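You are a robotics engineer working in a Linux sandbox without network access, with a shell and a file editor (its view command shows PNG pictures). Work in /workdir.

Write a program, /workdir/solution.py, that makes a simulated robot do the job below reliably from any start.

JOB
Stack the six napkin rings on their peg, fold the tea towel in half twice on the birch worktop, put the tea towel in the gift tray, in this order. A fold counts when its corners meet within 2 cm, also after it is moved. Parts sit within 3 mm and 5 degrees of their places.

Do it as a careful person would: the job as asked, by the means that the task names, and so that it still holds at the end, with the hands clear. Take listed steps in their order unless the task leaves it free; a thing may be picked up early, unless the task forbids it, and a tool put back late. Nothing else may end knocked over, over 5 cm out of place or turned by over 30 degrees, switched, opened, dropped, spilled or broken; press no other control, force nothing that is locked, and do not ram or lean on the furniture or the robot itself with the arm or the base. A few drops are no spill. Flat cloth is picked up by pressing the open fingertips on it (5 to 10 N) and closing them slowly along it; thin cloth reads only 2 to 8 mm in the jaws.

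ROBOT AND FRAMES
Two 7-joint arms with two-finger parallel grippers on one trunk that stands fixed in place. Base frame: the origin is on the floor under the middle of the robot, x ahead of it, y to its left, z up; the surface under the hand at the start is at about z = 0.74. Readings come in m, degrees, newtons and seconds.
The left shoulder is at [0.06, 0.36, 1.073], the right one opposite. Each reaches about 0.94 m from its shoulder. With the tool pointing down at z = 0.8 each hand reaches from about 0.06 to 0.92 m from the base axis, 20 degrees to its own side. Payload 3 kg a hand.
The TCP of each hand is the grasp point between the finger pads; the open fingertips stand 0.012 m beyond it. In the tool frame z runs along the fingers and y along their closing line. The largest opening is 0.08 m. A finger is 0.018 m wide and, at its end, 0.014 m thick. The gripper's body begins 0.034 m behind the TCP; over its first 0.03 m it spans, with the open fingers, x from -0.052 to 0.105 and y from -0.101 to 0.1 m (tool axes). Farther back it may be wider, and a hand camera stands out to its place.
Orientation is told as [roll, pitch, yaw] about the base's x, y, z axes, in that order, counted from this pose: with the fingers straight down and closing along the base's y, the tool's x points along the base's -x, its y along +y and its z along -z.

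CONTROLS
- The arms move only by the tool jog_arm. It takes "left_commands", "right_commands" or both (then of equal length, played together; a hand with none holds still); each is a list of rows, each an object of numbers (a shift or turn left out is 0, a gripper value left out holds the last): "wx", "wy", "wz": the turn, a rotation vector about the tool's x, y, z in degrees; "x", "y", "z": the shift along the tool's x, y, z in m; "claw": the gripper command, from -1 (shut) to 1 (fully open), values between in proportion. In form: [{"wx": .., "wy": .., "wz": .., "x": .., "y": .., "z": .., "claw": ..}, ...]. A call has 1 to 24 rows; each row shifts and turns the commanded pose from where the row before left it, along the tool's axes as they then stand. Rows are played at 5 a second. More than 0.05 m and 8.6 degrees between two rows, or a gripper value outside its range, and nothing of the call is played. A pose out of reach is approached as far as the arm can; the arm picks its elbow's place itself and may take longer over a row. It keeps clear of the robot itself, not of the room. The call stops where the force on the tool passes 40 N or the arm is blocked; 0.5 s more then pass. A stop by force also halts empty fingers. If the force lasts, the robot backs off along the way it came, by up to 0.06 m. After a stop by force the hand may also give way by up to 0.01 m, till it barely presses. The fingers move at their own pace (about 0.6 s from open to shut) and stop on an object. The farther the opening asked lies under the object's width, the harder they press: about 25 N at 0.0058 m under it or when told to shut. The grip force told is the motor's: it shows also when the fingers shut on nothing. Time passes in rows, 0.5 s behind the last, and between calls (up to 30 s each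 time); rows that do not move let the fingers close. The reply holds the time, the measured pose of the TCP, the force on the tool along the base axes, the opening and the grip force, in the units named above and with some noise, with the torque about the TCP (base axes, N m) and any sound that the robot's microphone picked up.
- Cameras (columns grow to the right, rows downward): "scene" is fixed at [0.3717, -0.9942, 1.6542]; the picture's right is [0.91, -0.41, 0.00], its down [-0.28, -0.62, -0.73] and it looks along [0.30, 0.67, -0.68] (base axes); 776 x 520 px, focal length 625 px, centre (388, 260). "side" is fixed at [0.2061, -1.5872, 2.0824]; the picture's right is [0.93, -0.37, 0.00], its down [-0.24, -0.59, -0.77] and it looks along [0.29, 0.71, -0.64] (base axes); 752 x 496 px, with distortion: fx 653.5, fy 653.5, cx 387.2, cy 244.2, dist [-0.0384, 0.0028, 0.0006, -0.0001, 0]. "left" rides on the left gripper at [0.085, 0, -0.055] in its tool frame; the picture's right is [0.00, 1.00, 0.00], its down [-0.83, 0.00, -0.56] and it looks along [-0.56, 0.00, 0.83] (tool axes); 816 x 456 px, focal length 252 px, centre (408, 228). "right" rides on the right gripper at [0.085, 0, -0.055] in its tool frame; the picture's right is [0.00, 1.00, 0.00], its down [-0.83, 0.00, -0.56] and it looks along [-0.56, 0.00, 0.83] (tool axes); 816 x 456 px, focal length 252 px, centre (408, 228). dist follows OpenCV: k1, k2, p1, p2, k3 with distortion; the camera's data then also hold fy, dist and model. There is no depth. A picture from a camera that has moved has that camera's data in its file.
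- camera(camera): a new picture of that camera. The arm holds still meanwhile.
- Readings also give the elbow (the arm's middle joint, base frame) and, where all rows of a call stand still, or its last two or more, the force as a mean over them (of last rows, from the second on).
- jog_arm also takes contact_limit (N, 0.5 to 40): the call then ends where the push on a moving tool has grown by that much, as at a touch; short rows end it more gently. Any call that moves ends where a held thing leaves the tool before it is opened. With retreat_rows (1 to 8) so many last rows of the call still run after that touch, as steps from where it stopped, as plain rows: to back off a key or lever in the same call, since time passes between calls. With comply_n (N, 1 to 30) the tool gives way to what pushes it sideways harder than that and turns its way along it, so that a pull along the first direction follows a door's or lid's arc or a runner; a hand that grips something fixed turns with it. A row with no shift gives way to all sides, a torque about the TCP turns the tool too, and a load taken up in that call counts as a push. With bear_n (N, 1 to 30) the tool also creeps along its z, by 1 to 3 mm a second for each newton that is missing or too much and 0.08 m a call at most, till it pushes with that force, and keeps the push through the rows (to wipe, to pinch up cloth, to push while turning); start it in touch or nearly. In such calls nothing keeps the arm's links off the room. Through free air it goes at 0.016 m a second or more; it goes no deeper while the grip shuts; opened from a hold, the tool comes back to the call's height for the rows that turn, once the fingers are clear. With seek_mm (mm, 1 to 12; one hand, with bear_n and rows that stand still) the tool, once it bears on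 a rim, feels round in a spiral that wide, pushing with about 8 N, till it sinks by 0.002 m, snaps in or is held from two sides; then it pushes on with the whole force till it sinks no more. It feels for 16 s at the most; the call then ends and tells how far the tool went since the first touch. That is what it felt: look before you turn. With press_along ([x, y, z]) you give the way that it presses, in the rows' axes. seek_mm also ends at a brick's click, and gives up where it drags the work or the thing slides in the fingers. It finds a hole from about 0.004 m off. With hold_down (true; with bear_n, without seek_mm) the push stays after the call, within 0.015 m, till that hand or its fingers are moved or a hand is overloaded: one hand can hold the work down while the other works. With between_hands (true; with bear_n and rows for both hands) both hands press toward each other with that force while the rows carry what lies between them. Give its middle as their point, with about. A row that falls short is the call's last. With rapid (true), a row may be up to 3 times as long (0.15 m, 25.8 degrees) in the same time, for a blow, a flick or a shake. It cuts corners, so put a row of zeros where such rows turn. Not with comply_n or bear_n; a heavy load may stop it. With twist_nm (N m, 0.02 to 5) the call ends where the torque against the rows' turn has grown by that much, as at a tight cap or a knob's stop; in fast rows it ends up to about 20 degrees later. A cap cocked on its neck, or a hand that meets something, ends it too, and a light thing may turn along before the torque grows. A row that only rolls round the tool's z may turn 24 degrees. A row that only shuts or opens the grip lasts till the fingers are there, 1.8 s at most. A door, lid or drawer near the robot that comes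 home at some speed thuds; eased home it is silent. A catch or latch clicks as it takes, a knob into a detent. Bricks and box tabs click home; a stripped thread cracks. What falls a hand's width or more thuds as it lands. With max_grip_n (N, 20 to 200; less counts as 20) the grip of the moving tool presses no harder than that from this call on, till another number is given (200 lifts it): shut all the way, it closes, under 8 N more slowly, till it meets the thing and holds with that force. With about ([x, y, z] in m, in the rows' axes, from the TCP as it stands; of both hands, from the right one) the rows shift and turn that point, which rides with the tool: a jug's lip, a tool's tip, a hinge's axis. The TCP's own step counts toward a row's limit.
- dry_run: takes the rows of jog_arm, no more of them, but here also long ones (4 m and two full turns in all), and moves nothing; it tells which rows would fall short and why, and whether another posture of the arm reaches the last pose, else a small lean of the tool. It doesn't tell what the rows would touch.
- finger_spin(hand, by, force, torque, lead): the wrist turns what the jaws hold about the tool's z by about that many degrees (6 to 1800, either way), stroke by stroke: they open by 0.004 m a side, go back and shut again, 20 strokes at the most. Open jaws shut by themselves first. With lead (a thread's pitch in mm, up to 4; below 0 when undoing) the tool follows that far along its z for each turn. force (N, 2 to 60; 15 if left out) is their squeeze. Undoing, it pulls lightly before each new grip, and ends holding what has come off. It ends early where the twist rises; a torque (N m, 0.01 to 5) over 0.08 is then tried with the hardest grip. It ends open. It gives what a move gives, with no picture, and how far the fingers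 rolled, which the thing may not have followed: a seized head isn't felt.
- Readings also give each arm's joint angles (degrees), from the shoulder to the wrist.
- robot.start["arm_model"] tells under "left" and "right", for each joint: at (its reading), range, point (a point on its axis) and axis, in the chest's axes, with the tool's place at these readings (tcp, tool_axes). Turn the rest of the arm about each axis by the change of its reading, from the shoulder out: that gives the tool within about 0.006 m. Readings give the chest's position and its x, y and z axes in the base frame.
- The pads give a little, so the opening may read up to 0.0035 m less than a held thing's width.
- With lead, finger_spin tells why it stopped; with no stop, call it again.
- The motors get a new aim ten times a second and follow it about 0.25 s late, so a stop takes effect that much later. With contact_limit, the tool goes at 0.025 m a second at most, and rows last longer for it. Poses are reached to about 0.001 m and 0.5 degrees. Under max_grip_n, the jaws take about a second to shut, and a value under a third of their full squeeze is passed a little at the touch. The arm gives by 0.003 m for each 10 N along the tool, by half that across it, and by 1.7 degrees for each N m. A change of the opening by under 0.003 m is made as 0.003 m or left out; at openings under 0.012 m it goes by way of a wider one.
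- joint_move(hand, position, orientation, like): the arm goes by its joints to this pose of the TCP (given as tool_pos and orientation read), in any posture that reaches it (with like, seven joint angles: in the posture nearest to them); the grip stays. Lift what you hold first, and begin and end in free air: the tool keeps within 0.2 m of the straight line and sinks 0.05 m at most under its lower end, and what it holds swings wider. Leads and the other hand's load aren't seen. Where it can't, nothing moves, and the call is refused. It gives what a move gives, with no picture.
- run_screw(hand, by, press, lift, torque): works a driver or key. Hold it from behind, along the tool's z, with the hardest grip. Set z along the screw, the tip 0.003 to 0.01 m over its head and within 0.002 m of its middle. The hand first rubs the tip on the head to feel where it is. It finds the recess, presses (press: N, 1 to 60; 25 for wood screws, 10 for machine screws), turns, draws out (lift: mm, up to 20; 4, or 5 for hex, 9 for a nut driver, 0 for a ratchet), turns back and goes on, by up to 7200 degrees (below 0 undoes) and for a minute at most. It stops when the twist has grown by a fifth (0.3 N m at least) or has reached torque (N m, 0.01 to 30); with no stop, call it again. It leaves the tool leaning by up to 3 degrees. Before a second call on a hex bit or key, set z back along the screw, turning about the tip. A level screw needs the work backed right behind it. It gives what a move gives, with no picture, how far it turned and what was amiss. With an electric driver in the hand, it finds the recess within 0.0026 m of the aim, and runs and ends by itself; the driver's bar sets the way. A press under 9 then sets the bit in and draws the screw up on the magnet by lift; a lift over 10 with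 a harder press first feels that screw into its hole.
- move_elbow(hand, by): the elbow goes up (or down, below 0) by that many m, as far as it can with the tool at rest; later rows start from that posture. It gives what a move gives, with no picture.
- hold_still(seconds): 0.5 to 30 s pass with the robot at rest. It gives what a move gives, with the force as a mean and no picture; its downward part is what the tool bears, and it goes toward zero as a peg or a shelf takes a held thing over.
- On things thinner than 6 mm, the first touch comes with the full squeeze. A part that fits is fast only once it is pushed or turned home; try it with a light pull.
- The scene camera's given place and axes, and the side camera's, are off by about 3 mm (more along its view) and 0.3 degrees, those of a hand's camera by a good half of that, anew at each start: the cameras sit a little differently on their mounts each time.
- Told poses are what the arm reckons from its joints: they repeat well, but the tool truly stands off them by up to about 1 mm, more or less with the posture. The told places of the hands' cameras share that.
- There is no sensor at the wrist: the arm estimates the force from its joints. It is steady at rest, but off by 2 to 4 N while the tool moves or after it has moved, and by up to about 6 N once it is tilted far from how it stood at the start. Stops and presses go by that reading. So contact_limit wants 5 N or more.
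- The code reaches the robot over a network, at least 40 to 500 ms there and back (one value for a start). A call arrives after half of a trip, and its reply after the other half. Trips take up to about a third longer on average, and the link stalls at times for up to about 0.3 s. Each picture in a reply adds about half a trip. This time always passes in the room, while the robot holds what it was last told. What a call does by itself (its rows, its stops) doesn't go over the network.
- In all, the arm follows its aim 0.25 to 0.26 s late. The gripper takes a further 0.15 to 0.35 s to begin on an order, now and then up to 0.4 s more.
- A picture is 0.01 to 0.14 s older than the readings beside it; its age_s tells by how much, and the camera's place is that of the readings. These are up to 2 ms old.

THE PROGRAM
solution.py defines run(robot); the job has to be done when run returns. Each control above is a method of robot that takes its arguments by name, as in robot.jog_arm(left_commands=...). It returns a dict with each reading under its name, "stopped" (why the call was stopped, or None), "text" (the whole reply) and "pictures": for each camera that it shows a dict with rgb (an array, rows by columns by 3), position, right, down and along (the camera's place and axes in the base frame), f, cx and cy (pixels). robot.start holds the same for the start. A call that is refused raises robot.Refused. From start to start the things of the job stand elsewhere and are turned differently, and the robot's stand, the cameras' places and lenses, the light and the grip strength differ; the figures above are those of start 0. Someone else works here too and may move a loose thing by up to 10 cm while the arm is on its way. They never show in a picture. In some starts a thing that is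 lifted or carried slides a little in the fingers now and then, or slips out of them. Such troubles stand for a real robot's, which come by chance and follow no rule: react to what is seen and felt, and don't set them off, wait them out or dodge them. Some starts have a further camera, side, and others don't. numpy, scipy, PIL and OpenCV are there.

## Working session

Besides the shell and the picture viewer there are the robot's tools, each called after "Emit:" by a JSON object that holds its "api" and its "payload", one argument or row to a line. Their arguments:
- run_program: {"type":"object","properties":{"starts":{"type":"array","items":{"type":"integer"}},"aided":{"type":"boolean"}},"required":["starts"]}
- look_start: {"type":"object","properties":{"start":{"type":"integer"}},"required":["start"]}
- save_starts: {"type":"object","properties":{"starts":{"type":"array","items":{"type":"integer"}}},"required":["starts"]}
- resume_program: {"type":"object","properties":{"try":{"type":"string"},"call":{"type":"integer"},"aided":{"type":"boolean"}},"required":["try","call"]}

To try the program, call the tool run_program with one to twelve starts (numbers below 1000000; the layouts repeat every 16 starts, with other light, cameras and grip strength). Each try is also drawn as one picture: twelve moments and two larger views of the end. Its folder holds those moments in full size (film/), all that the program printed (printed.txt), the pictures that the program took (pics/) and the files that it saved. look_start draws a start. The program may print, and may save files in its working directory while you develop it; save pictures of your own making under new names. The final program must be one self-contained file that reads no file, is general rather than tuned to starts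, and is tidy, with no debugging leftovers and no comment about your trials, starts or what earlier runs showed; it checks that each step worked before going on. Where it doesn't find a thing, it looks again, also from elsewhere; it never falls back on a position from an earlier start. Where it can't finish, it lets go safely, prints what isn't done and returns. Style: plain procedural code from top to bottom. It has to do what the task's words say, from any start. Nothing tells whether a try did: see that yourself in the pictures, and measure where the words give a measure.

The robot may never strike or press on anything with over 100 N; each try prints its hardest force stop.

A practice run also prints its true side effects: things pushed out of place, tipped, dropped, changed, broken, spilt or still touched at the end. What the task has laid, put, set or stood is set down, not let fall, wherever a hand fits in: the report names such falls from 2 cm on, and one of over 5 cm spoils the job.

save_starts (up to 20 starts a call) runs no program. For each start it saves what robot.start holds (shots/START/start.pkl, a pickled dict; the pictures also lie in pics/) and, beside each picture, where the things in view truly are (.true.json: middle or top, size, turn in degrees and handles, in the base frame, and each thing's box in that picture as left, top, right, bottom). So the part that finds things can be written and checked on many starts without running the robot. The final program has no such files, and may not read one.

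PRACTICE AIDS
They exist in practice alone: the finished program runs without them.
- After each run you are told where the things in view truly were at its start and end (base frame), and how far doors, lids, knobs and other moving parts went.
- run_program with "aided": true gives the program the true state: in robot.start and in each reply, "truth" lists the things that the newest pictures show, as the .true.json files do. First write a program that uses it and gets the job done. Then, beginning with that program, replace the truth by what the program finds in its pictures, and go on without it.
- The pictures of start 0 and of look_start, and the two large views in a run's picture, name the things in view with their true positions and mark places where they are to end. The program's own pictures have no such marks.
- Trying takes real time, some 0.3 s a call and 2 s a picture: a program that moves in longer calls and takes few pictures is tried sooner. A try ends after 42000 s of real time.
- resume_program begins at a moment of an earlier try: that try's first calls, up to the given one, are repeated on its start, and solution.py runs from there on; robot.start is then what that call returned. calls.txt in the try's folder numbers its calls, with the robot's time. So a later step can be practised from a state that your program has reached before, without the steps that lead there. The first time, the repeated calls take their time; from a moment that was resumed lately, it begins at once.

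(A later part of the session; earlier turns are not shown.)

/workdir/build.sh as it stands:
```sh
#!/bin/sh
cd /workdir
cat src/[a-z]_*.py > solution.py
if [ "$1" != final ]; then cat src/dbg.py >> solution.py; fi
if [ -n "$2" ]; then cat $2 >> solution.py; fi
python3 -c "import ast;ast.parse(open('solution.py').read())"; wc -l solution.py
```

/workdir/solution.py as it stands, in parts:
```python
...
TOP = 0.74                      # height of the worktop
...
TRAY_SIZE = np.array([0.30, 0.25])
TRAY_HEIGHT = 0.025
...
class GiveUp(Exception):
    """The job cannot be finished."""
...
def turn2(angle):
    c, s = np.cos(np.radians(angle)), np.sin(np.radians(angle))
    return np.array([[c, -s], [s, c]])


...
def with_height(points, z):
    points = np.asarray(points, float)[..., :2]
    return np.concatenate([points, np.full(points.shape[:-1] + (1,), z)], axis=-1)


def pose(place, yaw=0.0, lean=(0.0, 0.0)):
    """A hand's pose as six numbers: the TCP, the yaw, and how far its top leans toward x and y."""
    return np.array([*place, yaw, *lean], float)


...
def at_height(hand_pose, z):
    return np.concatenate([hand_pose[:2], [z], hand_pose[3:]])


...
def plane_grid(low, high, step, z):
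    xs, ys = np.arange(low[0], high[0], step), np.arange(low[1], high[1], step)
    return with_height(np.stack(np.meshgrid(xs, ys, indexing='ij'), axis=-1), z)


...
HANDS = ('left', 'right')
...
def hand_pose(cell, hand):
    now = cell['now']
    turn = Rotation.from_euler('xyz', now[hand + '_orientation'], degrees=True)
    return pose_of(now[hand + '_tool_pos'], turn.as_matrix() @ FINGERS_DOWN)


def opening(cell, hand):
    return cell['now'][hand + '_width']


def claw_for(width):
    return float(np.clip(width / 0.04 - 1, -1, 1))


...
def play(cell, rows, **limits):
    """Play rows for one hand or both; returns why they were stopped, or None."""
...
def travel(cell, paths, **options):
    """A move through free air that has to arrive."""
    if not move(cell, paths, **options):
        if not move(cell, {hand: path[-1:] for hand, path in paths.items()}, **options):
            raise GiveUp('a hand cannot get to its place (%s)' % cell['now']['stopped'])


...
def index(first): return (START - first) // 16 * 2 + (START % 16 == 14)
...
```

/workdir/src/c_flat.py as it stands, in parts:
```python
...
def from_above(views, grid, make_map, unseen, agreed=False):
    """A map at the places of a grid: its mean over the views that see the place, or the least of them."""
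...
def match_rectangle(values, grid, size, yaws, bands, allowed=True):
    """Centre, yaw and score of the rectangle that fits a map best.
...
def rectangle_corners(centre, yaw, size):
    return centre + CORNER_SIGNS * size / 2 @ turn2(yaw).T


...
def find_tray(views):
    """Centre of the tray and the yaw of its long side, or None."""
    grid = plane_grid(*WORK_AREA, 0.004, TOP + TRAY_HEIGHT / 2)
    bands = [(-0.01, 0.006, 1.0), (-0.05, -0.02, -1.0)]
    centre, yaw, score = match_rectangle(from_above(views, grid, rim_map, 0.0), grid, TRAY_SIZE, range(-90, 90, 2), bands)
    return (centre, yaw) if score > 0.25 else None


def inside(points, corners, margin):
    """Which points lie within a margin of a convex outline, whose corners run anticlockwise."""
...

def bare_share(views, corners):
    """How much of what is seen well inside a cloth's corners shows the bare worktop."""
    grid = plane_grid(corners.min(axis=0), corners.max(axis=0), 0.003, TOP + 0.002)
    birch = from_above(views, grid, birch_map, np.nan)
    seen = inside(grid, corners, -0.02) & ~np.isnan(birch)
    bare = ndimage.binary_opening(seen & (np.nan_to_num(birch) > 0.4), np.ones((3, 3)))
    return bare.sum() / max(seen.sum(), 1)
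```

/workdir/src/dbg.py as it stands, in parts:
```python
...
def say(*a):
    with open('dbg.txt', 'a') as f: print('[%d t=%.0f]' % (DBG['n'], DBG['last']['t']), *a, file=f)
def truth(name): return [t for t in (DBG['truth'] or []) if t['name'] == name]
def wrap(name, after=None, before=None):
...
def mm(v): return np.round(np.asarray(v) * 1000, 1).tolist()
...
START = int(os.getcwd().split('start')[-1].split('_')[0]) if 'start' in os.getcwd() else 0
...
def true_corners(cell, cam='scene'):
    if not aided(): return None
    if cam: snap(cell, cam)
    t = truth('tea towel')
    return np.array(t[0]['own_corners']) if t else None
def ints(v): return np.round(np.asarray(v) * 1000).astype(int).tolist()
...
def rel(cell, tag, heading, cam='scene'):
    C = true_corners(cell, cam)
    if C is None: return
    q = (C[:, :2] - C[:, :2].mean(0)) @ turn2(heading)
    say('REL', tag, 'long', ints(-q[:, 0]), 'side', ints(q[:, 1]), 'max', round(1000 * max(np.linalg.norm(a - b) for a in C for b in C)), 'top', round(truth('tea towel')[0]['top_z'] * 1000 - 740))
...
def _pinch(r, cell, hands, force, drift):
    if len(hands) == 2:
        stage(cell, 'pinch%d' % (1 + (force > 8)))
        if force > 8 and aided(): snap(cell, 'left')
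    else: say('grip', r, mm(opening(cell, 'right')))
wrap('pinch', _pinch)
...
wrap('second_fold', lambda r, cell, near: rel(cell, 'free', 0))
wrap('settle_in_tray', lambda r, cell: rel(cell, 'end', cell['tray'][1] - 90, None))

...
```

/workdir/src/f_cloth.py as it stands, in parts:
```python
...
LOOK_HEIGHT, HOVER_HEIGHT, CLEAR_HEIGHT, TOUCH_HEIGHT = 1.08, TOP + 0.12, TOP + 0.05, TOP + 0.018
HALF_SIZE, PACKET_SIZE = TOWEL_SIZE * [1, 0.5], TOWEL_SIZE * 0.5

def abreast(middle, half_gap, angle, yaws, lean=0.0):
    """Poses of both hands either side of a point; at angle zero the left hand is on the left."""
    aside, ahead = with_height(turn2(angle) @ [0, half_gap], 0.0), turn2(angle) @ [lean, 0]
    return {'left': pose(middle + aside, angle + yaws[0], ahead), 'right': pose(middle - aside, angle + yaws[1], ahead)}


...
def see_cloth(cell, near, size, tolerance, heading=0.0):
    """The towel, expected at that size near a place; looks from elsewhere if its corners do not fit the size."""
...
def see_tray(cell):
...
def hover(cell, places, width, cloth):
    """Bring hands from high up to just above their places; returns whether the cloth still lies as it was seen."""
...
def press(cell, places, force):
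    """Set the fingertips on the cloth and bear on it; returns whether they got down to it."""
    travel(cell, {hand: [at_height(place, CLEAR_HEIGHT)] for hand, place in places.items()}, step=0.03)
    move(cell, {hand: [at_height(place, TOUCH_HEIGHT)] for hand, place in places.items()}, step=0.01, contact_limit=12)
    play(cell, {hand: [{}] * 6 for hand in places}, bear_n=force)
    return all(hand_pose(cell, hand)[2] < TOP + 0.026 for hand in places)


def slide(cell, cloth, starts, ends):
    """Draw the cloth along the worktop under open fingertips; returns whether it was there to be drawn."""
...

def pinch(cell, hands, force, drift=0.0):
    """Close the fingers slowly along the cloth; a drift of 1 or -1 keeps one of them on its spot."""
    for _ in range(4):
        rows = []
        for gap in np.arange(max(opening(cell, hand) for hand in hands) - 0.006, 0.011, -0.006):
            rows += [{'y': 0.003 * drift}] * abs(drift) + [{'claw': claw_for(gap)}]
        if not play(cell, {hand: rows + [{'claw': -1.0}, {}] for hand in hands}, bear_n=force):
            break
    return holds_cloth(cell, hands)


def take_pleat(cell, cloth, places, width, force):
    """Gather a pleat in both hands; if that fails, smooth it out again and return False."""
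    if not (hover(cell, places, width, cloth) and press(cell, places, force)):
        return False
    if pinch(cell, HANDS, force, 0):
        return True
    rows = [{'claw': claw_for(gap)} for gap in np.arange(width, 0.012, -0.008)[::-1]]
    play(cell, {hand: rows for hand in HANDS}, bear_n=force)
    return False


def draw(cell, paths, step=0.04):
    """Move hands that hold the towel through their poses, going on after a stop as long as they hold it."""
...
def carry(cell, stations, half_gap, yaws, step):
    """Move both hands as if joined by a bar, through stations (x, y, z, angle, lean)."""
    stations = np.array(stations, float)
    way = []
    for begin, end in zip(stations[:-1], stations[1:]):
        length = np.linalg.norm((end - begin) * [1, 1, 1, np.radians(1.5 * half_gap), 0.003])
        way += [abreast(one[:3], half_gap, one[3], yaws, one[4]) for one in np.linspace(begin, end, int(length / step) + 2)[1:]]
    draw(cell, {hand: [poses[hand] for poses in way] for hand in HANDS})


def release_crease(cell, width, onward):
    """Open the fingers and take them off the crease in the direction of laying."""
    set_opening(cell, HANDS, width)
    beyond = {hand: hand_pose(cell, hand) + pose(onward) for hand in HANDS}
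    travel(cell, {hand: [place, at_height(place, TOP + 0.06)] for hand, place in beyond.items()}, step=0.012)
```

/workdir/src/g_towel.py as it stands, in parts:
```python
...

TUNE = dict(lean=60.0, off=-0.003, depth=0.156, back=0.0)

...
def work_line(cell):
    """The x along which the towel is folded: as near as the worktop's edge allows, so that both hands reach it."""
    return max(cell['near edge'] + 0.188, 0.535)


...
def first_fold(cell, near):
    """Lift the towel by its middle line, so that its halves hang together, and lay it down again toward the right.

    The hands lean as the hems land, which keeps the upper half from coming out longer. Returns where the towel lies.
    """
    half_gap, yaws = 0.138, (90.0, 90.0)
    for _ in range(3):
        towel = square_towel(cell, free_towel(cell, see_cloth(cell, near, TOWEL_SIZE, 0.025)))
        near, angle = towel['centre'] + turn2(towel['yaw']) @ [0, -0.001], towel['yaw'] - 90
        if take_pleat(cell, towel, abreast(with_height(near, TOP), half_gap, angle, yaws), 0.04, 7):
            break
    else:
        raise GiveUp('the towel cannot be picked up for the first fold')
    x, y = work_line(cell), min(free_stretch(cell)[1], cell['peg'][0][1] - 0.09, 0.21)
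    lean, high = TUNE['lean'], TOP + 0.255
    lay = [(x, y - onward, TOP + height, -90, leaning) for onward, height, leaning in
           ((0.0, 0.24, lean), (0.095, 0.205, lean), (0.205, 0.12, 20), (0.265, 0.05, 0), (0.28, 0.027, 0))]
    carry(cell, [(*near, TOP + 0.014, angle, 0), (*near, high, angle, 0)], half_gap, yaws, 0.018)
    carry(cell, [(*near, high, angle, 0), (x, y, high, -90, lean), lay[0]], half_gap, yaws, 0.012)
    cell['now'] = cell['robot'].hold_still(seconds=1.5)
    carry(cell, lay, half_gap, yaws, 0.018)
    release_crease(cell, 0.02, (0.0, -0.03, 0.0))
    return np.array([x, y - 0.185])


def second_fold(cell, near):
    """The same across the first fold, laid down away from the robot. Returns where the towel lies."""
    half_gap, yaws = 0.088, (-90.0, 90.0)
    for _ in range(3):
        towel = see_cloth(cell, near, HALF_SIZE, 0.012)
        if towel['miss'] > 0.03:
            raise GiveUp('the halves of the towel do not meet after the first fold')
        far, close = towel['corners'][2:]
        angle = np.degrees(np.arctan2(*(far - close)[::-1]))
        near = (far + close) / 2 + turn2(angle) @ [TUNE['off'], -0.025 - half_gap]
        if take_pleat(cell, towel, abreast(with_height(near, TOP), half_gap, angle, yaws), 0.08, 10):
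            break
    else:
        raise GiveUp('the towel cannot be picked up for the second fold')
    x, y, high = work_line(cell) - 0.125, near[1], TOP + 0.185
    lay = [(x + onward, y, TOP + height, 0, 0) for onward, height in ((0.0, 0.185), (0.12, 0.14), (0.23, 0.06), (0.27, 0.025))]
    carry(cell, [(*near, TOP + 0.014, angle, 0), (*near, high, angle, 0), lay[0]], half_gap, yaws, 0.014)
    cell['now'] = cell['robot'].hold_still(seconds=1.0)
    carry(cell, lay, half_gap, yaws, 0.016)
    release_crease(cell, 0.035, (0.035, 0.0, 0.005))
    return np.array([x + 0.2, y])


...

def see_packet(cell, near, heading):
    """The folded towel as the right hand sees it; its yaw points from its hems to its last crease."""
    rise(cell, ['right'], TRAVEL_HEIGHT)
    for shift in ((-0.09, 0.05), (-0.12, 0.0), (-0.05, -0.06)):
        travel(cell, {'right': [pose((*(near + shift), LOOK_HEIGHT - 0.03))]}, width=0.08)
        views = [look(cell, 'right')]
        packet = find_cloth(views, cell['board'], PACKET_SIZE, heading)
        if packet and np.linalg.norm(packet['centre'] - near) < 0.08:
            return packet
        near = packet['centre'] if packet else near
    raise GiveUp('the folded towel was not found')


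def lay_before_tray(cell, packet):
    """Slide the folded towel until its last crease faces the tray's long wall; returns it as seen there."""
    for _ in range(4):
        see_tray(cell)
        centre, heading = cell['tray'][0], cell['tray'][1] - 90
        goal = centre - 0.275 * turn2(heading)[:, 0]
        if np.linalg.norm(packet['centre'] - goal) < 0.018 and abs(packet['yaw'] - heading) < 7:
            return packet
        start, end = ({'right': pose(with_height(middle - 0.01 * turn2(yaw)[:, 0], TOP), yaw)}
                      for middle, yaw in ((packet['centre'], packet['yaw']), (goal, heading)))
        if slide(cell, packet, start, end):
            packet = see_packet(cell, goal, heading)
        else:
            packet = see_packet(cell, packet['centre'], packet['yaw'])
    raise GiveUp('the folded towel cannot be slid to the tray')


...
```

```bash
cd /workdir; cp -r src old/src_049; python3 - <<'E'
import re
def sub(f,a,b):
    s=open(f).read(); assert s.count(a)==1,(f,a,s.count(a)); open(f,'w').write(s.replace(a,b))
f='src/c_flat.py'
sub(f,'''    return (centre, yaw) if score > 0.25 else None


def inside''','''    if score < 0.25:
        return None
    grid = plane_grid(centre - 0.19, centre + 0.19, 0.001, TOP + TRAY_HEIGHT)
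    light = from_above(views, grid, lambda view: np.clip(view['light'], -1, 0.1), 0.0)
    bright_rim = [(-0.008, -0.004, -0.6), (-0.004, 0.0, 1.0), (0.0, 0.004, -0.4)]
    return match_rectangle(light, grid, TRAY_SIZE, yaw + np.arange(-3, 3.1, 0.5), bright_rim,
                           allowed=np.linalg.norm(grid[..., :2] - centre, axis=2) < 0.012)[:2]


def inside''')
sub(f,'''def bare_share(''','''def edges_at(offsets, axis, across, band):
    """Where an outline, given as offsets from its middle, crosses a line along an axis: the low and the high place."""
    along = offsets[np.abs(offsets[:, 1 - axis] - across) < band, axis]
    if not ((along < 0).any() and (along > 0).any()):
        raise GiveUp('the towel does not lie flat')
    return np.array([np.median(along[along < 0]), np.median(along[along > 0])])


def bare_share(''')
f='src/f_cloth.py'
sub(f,'''def abreast(middle, half_gap, angle, yaws, lean=0.0):
    """Poses of both hands either side of a point; at angle zero the left hand is on the left."""
    aside, ahead = with_height(turn2(angle) @ [0, half_gap], 0.0), turn2(angle) @ [lean, 0]
    return {'left': pose(middle + aside, angle + yaws[0], ahead), 'right': pose(middle - aside, angle + yaws[1], ahead)}
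''','''def abreast(middle, half_gap, angle, yaws, leans=(0.0, 0.0)):
    """Poses of both hands either side of a point; at angle zero the left hand is on the left, and they lean toward x."""
    ahead, aside = turn2(angle).T
    return {hand: pose(middle + side * half_gap * with_height(aside, 0.0), angle + yaw, lean * ahead)
            for hand, side, yaw, lean in zip(HANDS, (1, -1), yaws, leans)}
''')
sub(f,'''def take_pleat(cell, cloth, places, width, force):
    """Gather a pleat in both hands; if that fails, smooth it out again and return False."""
    if not (hover(cell, places, width, cloth) and press(cell, places, force)):
        return False
    if pinch(cell, HANDS, force, 0):
        return True
    rows = [{'claw': claw_for(gap)} for gap in np.arange(width, 0.012, -0.008)[::-1]]
    play(cell, {hand: rows for hand in HANDS}, bear_n=force)
    return False
''','''def smooth_out(cell, hands, width, force, drift):
    """Undo a pinch: open the fingers slowly along the cloth."""
    rows = [{}] * 5
    for gap in np.arange(width, 0.012, -0.008)[::-1]:
        rows += [{'y': -0.004 * drift}] * abs(drift) + [{'claw': claw_for(gap)}]
    play(cell, {hand: rows for hand in hands}, bear_n=force)


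def take_pleat(cell, cloth, places, width, force, drift=0):
    """Gather a pleat in each hand; if that fails, smooth it out again and return False."""
    if not (hover(cell, places, width, cloth) and press(cell, places, force)):
        return False
    if pinch(cell, places, force, drift):
        return True
    smooth_out(cell, places, width, 6, drift)
    return False
''')
sub(f,'def pinch(cell, hands, force, drift=0.0):','def pinch(cell, hands, force, drift):')
sub(f,'(x, y, z, angle, lean)."""','(x, y, z, angle, left lean, right lean)."""')
sub(f,'np.radians(1.5 * half_gap), 0.003])','np.radians(1.5 * half_gap), 0.002, 0.002])')
sub(f,'yaws, one[4]) for','yaws, one[4:]) for')
f='src/g_towel.py'
s=open(f).read()
s=s.replace("TUNE = dict(lean=60.0, off=-0.003, depth=0.156, back=0.0)","TUNE = dict(lean=45.0, lean2=-50.0, off=-0.005, g=0.045, w=0.07, aside=0.0, lift=0.085, margin=0.012)")
s=s.replace("TOP + height, -90, leaning) for","TOP + height, -90, leaning, leaning) for")
s=s.replace('''    carry(cell, [(*near, TOP + 0.014, angle, 0), (*near, high, angle, 0)], half_gap, yaws, 0.018)
    carry(cell, [(*near, high, angle, 0), (x, y, high, -90, lean), lay[0]], half_gap, yaws, 0.012)''','''    carry(cell, [(*near, TOP + 0.014, angle, 0, 0), (*near, high, angle, 0, 0)], half_gap, yaws, 0.018)
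    carry(cell, [(*near, high, angle, 0, 0), (x, y, high, -90, lean, lean), lay[0]], half_gap, yaws, 0.012)''')
a=s.index('def second_fold'); b=s.index('def see_packet')
s=s[:a]+'''def crease_spots(towel):
    """Where the left and the right hand take the once folded towel: midway between its ends, close to its sides."""
    far, close = towel['corners'][2:]
    frame = turn2(np.degrees(np.arctan2(*(far - close)[::-1])))
    middle = (far + close) / 2 - frame[:, 1] * HALF_SIZE[1] / 2
    offsets = (towel['outline'] - middle) @ frame
    right, left = edges_at(offsets, 1, 0.0, 0.03) + [0.022, -0.03]
    return [middle + frame @ [edges_at(offsets, 0, side, 0.012).mean() + TUNE['off'], side] for side in (left, right)]


def second_fold(cell, near):
    """The same across the first fold, laid down away from the robot. Returns where the towel lies.

    The hand at the first crease leans, which keeps the upper half from landing askew.
    """
    yaws = (-90.0, 90.0)
    for _ in range(3):
        towel = see_cloth(cell, near, HALF_SIZE, 0.012)
        if towel['miss'] > 0.03:
            raise GiveUp('the halves of the towel do not meet after the first fold')
        left, right = crease_spots(towel)
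        near, half_gap = (left + right) / 2, np.linalg.norm(left - right) / 2
        angle = np.degrees(np.arctan2(*(left - right)[::-1])) - 90
        if take_pleat(cell, towel, abreast(with_height(near, TOP), half_gap, angle, yaws), 0.08, 10):
            break
    else:
        raise GiveUp('the towel cannot be picked up for the second fold')
    x, y, lean = work_line(cell) - 0.125, near[1], TUNE['lean2']
    lay = [(x + onward, y, TOP + height, 0, 0, leaning) for onward, height, leaning in
           ((0.0, 0.185, lean), (0.12, 0.14, lean), (0.23, 0.06, 0), (0.27, 0.025, 0))]
    carry(cell, [(*near, TOP + 0.014, angle, 0, 0), (*near, TOP + 0.185, angle, 0, 0), lay[0]], half_gap, yaws, 0.014)
    cell['now'] = cell['robot'].hold_still(seconds=1.0)
    carry(cell, lay, half_gap, yaws, 0.016)
    release_crease(cell, 0.035, (0.035, 0.0, 0.005))
    return np.array([x + 0.2, y])


# ---------------------------------------------------------------- putting the towel in the tray

'''+s[b:]
a=s.index('def lay_before_tray')
s=s[:a]+'''def slide_packet(cell, packet, centre, yaw):
    """Slide the folded towel to a place under the right hand; returns it as seen afterwards."""
    start, end = ({'right': pose(with_height(middle, TOP), angle + 90)}
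                  for middle, angle in ((packet['centre'], packet['yaw']), (centre, yaw)))
    if slide(cell, packet, start, end):
        return see_packet(cell, centre, yaw)
    return see_packet(cell, packet['centre'], packet['yaw'])


def lay_before_tray(cell, packet):
    """Slide the folded towel until its first crease faces the tray's left wall; returns it as seen there."""
    for _ in range(4):
        see_tray(cell)
        centre, yaw = cell['tray']
        goal = centre + turn2(yaw) @ [0, 0.29]
        if np.linalg.norm(packet['centre'] - goal) < 0.02 and abs(packet['yaw'] - yaw) < 4:
            return packet
        packet = slide_packet(cell, packet, goal, yaw)
    raise GiveUp('the folded towel cannot be slid to the tray')


def put_in_tray(cell, packet):
    """Take the folded towel by a pleat along its first crease, draw it over the tray's wall and smooth it out inside."""
    travel(cell, {'left': [pose((0.55, 0.3, LOOK_HEIGHT))]})
    width = TUNE['w']
    for _ in range(4):
        packet = lay_before_tray(cell, packet)
        frame = turn2(packet['yaw'])
        crease, hems = edges_at((packet['outline'] - packet['centre']) @ frame, 1, TUNE['aside'], 0.03)
        spot = packet['centre'] + frame @ [TUNE['aside'], crease + TUNE['g']]
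        if take_pleat(cell, packet, {'right': pose(with_height(spot, TOP), packet['yaw'])}, width, 10, 1):
            break
        packet = see_packet(cell, packet['centre'], packet['yaw'])
    else:
        raise GiveUp('the folded towel cannot be picked up')
    centre, yaw = cell['tray']
    gripped = hand_pose(cell, 'right')
    across = (gripped[:2] - centre) @ turn2(yaw)[:, 0]
    last = TRAY_SIZE[1] / 2 - 0.004 - TUNE['margin'] - (hems - (gripped[:2] - packet['centre']) @ frame[:, 1])
    path = [pose(with_height(centre + turn2(yaw) @ [across, along], TOP + height), yaw)
            for along, height in ((0.15, TUNE['lift']), (last + 0.035, TUNE['lift']), (last, 0.03))]
    draw(cell, {'right': [at_height(gripped, TOP + 0.06)] + path}, step=0.01)
    smooth_out(cell, ['right'], width - 0.008, 6, 1)
    settle_in_tray(cell)


def settle_in_tray(cell):
    """Check that all of the towel lies inside the tray, and draw it to the middle if it does not."""
    for _ in range(3):
        see_tray(cell)
        packet = see_packet(cell, *cell['tray'])
        walls = rectangle_corners(*cell['tray'], TRAY_SIZE)
        if inside(packet['corners'], walls, 0.0).all():
            return
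        if not inside(packet['centre'], walls, -0.06):
            break
        slide_packet(cell, packet, *cell['tray'])
    raise GiveUp('the towel does not lie wholly inside the tray')


'''
open(f,'w').write(s)
f='src/dbg.py'
sub(f,"    else: say('grip', r, mm(opening(cell, 'right')))","    else: say('grip', r, mm(opening(cell, 'right'))); rel(cell, 'gripped', cell['tray'][1], 'right')")
sub(f,"wrap('settle_in_tray', lambda r, cell: rel(cell, 'end', cell['tray'][1] - 90, None))","""def in_tray(cell, tag, cam=None):
    rel(cell, tag, cell['tray'][1], cam); C = true_corners(cell, None); T = truth('gift tray')
    if C is not None and T: say('IN', tag, 'y', ints((C[:, :2] - T[0].get('top', T[0].get('centre'))[:2]) @ turn2(T[0]['yaw'] + 90)[:, 1]), 'z', ints(C[:, 2] - TOP), 'tray', ints(T[0].get('top', T[0].get('centre'))[:2]), T[0]['yaw'])
wrap('settle_in_tray', lambda r, cell: in_tray(cell, 'end'), lambda cell: say('settle'))
wrap('lay_before_tray', lambda r, cell, packet: in_tray(cell, 'before'))
wrap('smooth_out', lambda r, cell, hands, *a: len(hands) == 1 and in_tray(cell, 'smoothed', 'right'), lambda cell, hands, *a: len(hands) == 1 and (say('W', mm(opening(cell, 'right'))), in_tray(cell, 'in', 'scene')))""")
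E
cat > /tmp/x.py <<'E'
TUNE.update([dict(g=.045,w=.07),dict(g=.04,w=.06),dict(g=.054,w=.08)][[1200,1201,1202,1207,1208,1209,1210,1211,1212,1214,1215,1230].index(START)%3])
E
./build.sh dbg /tmp/x.py; python3 -m pyflakes solution.py 2>&1 | head
```

```text
1462 solution.py
python3.13: No module named pyflakes
```

```bash
cd /workdir; sed -i "s/pose(with_height(middle, TOP), angle + 90)}/pose(with_height(middle, TOP), angle)}/" src/g_towel.py; ./build.sh dbg /tmp/x.py
```

```text
1462 solution.py
```

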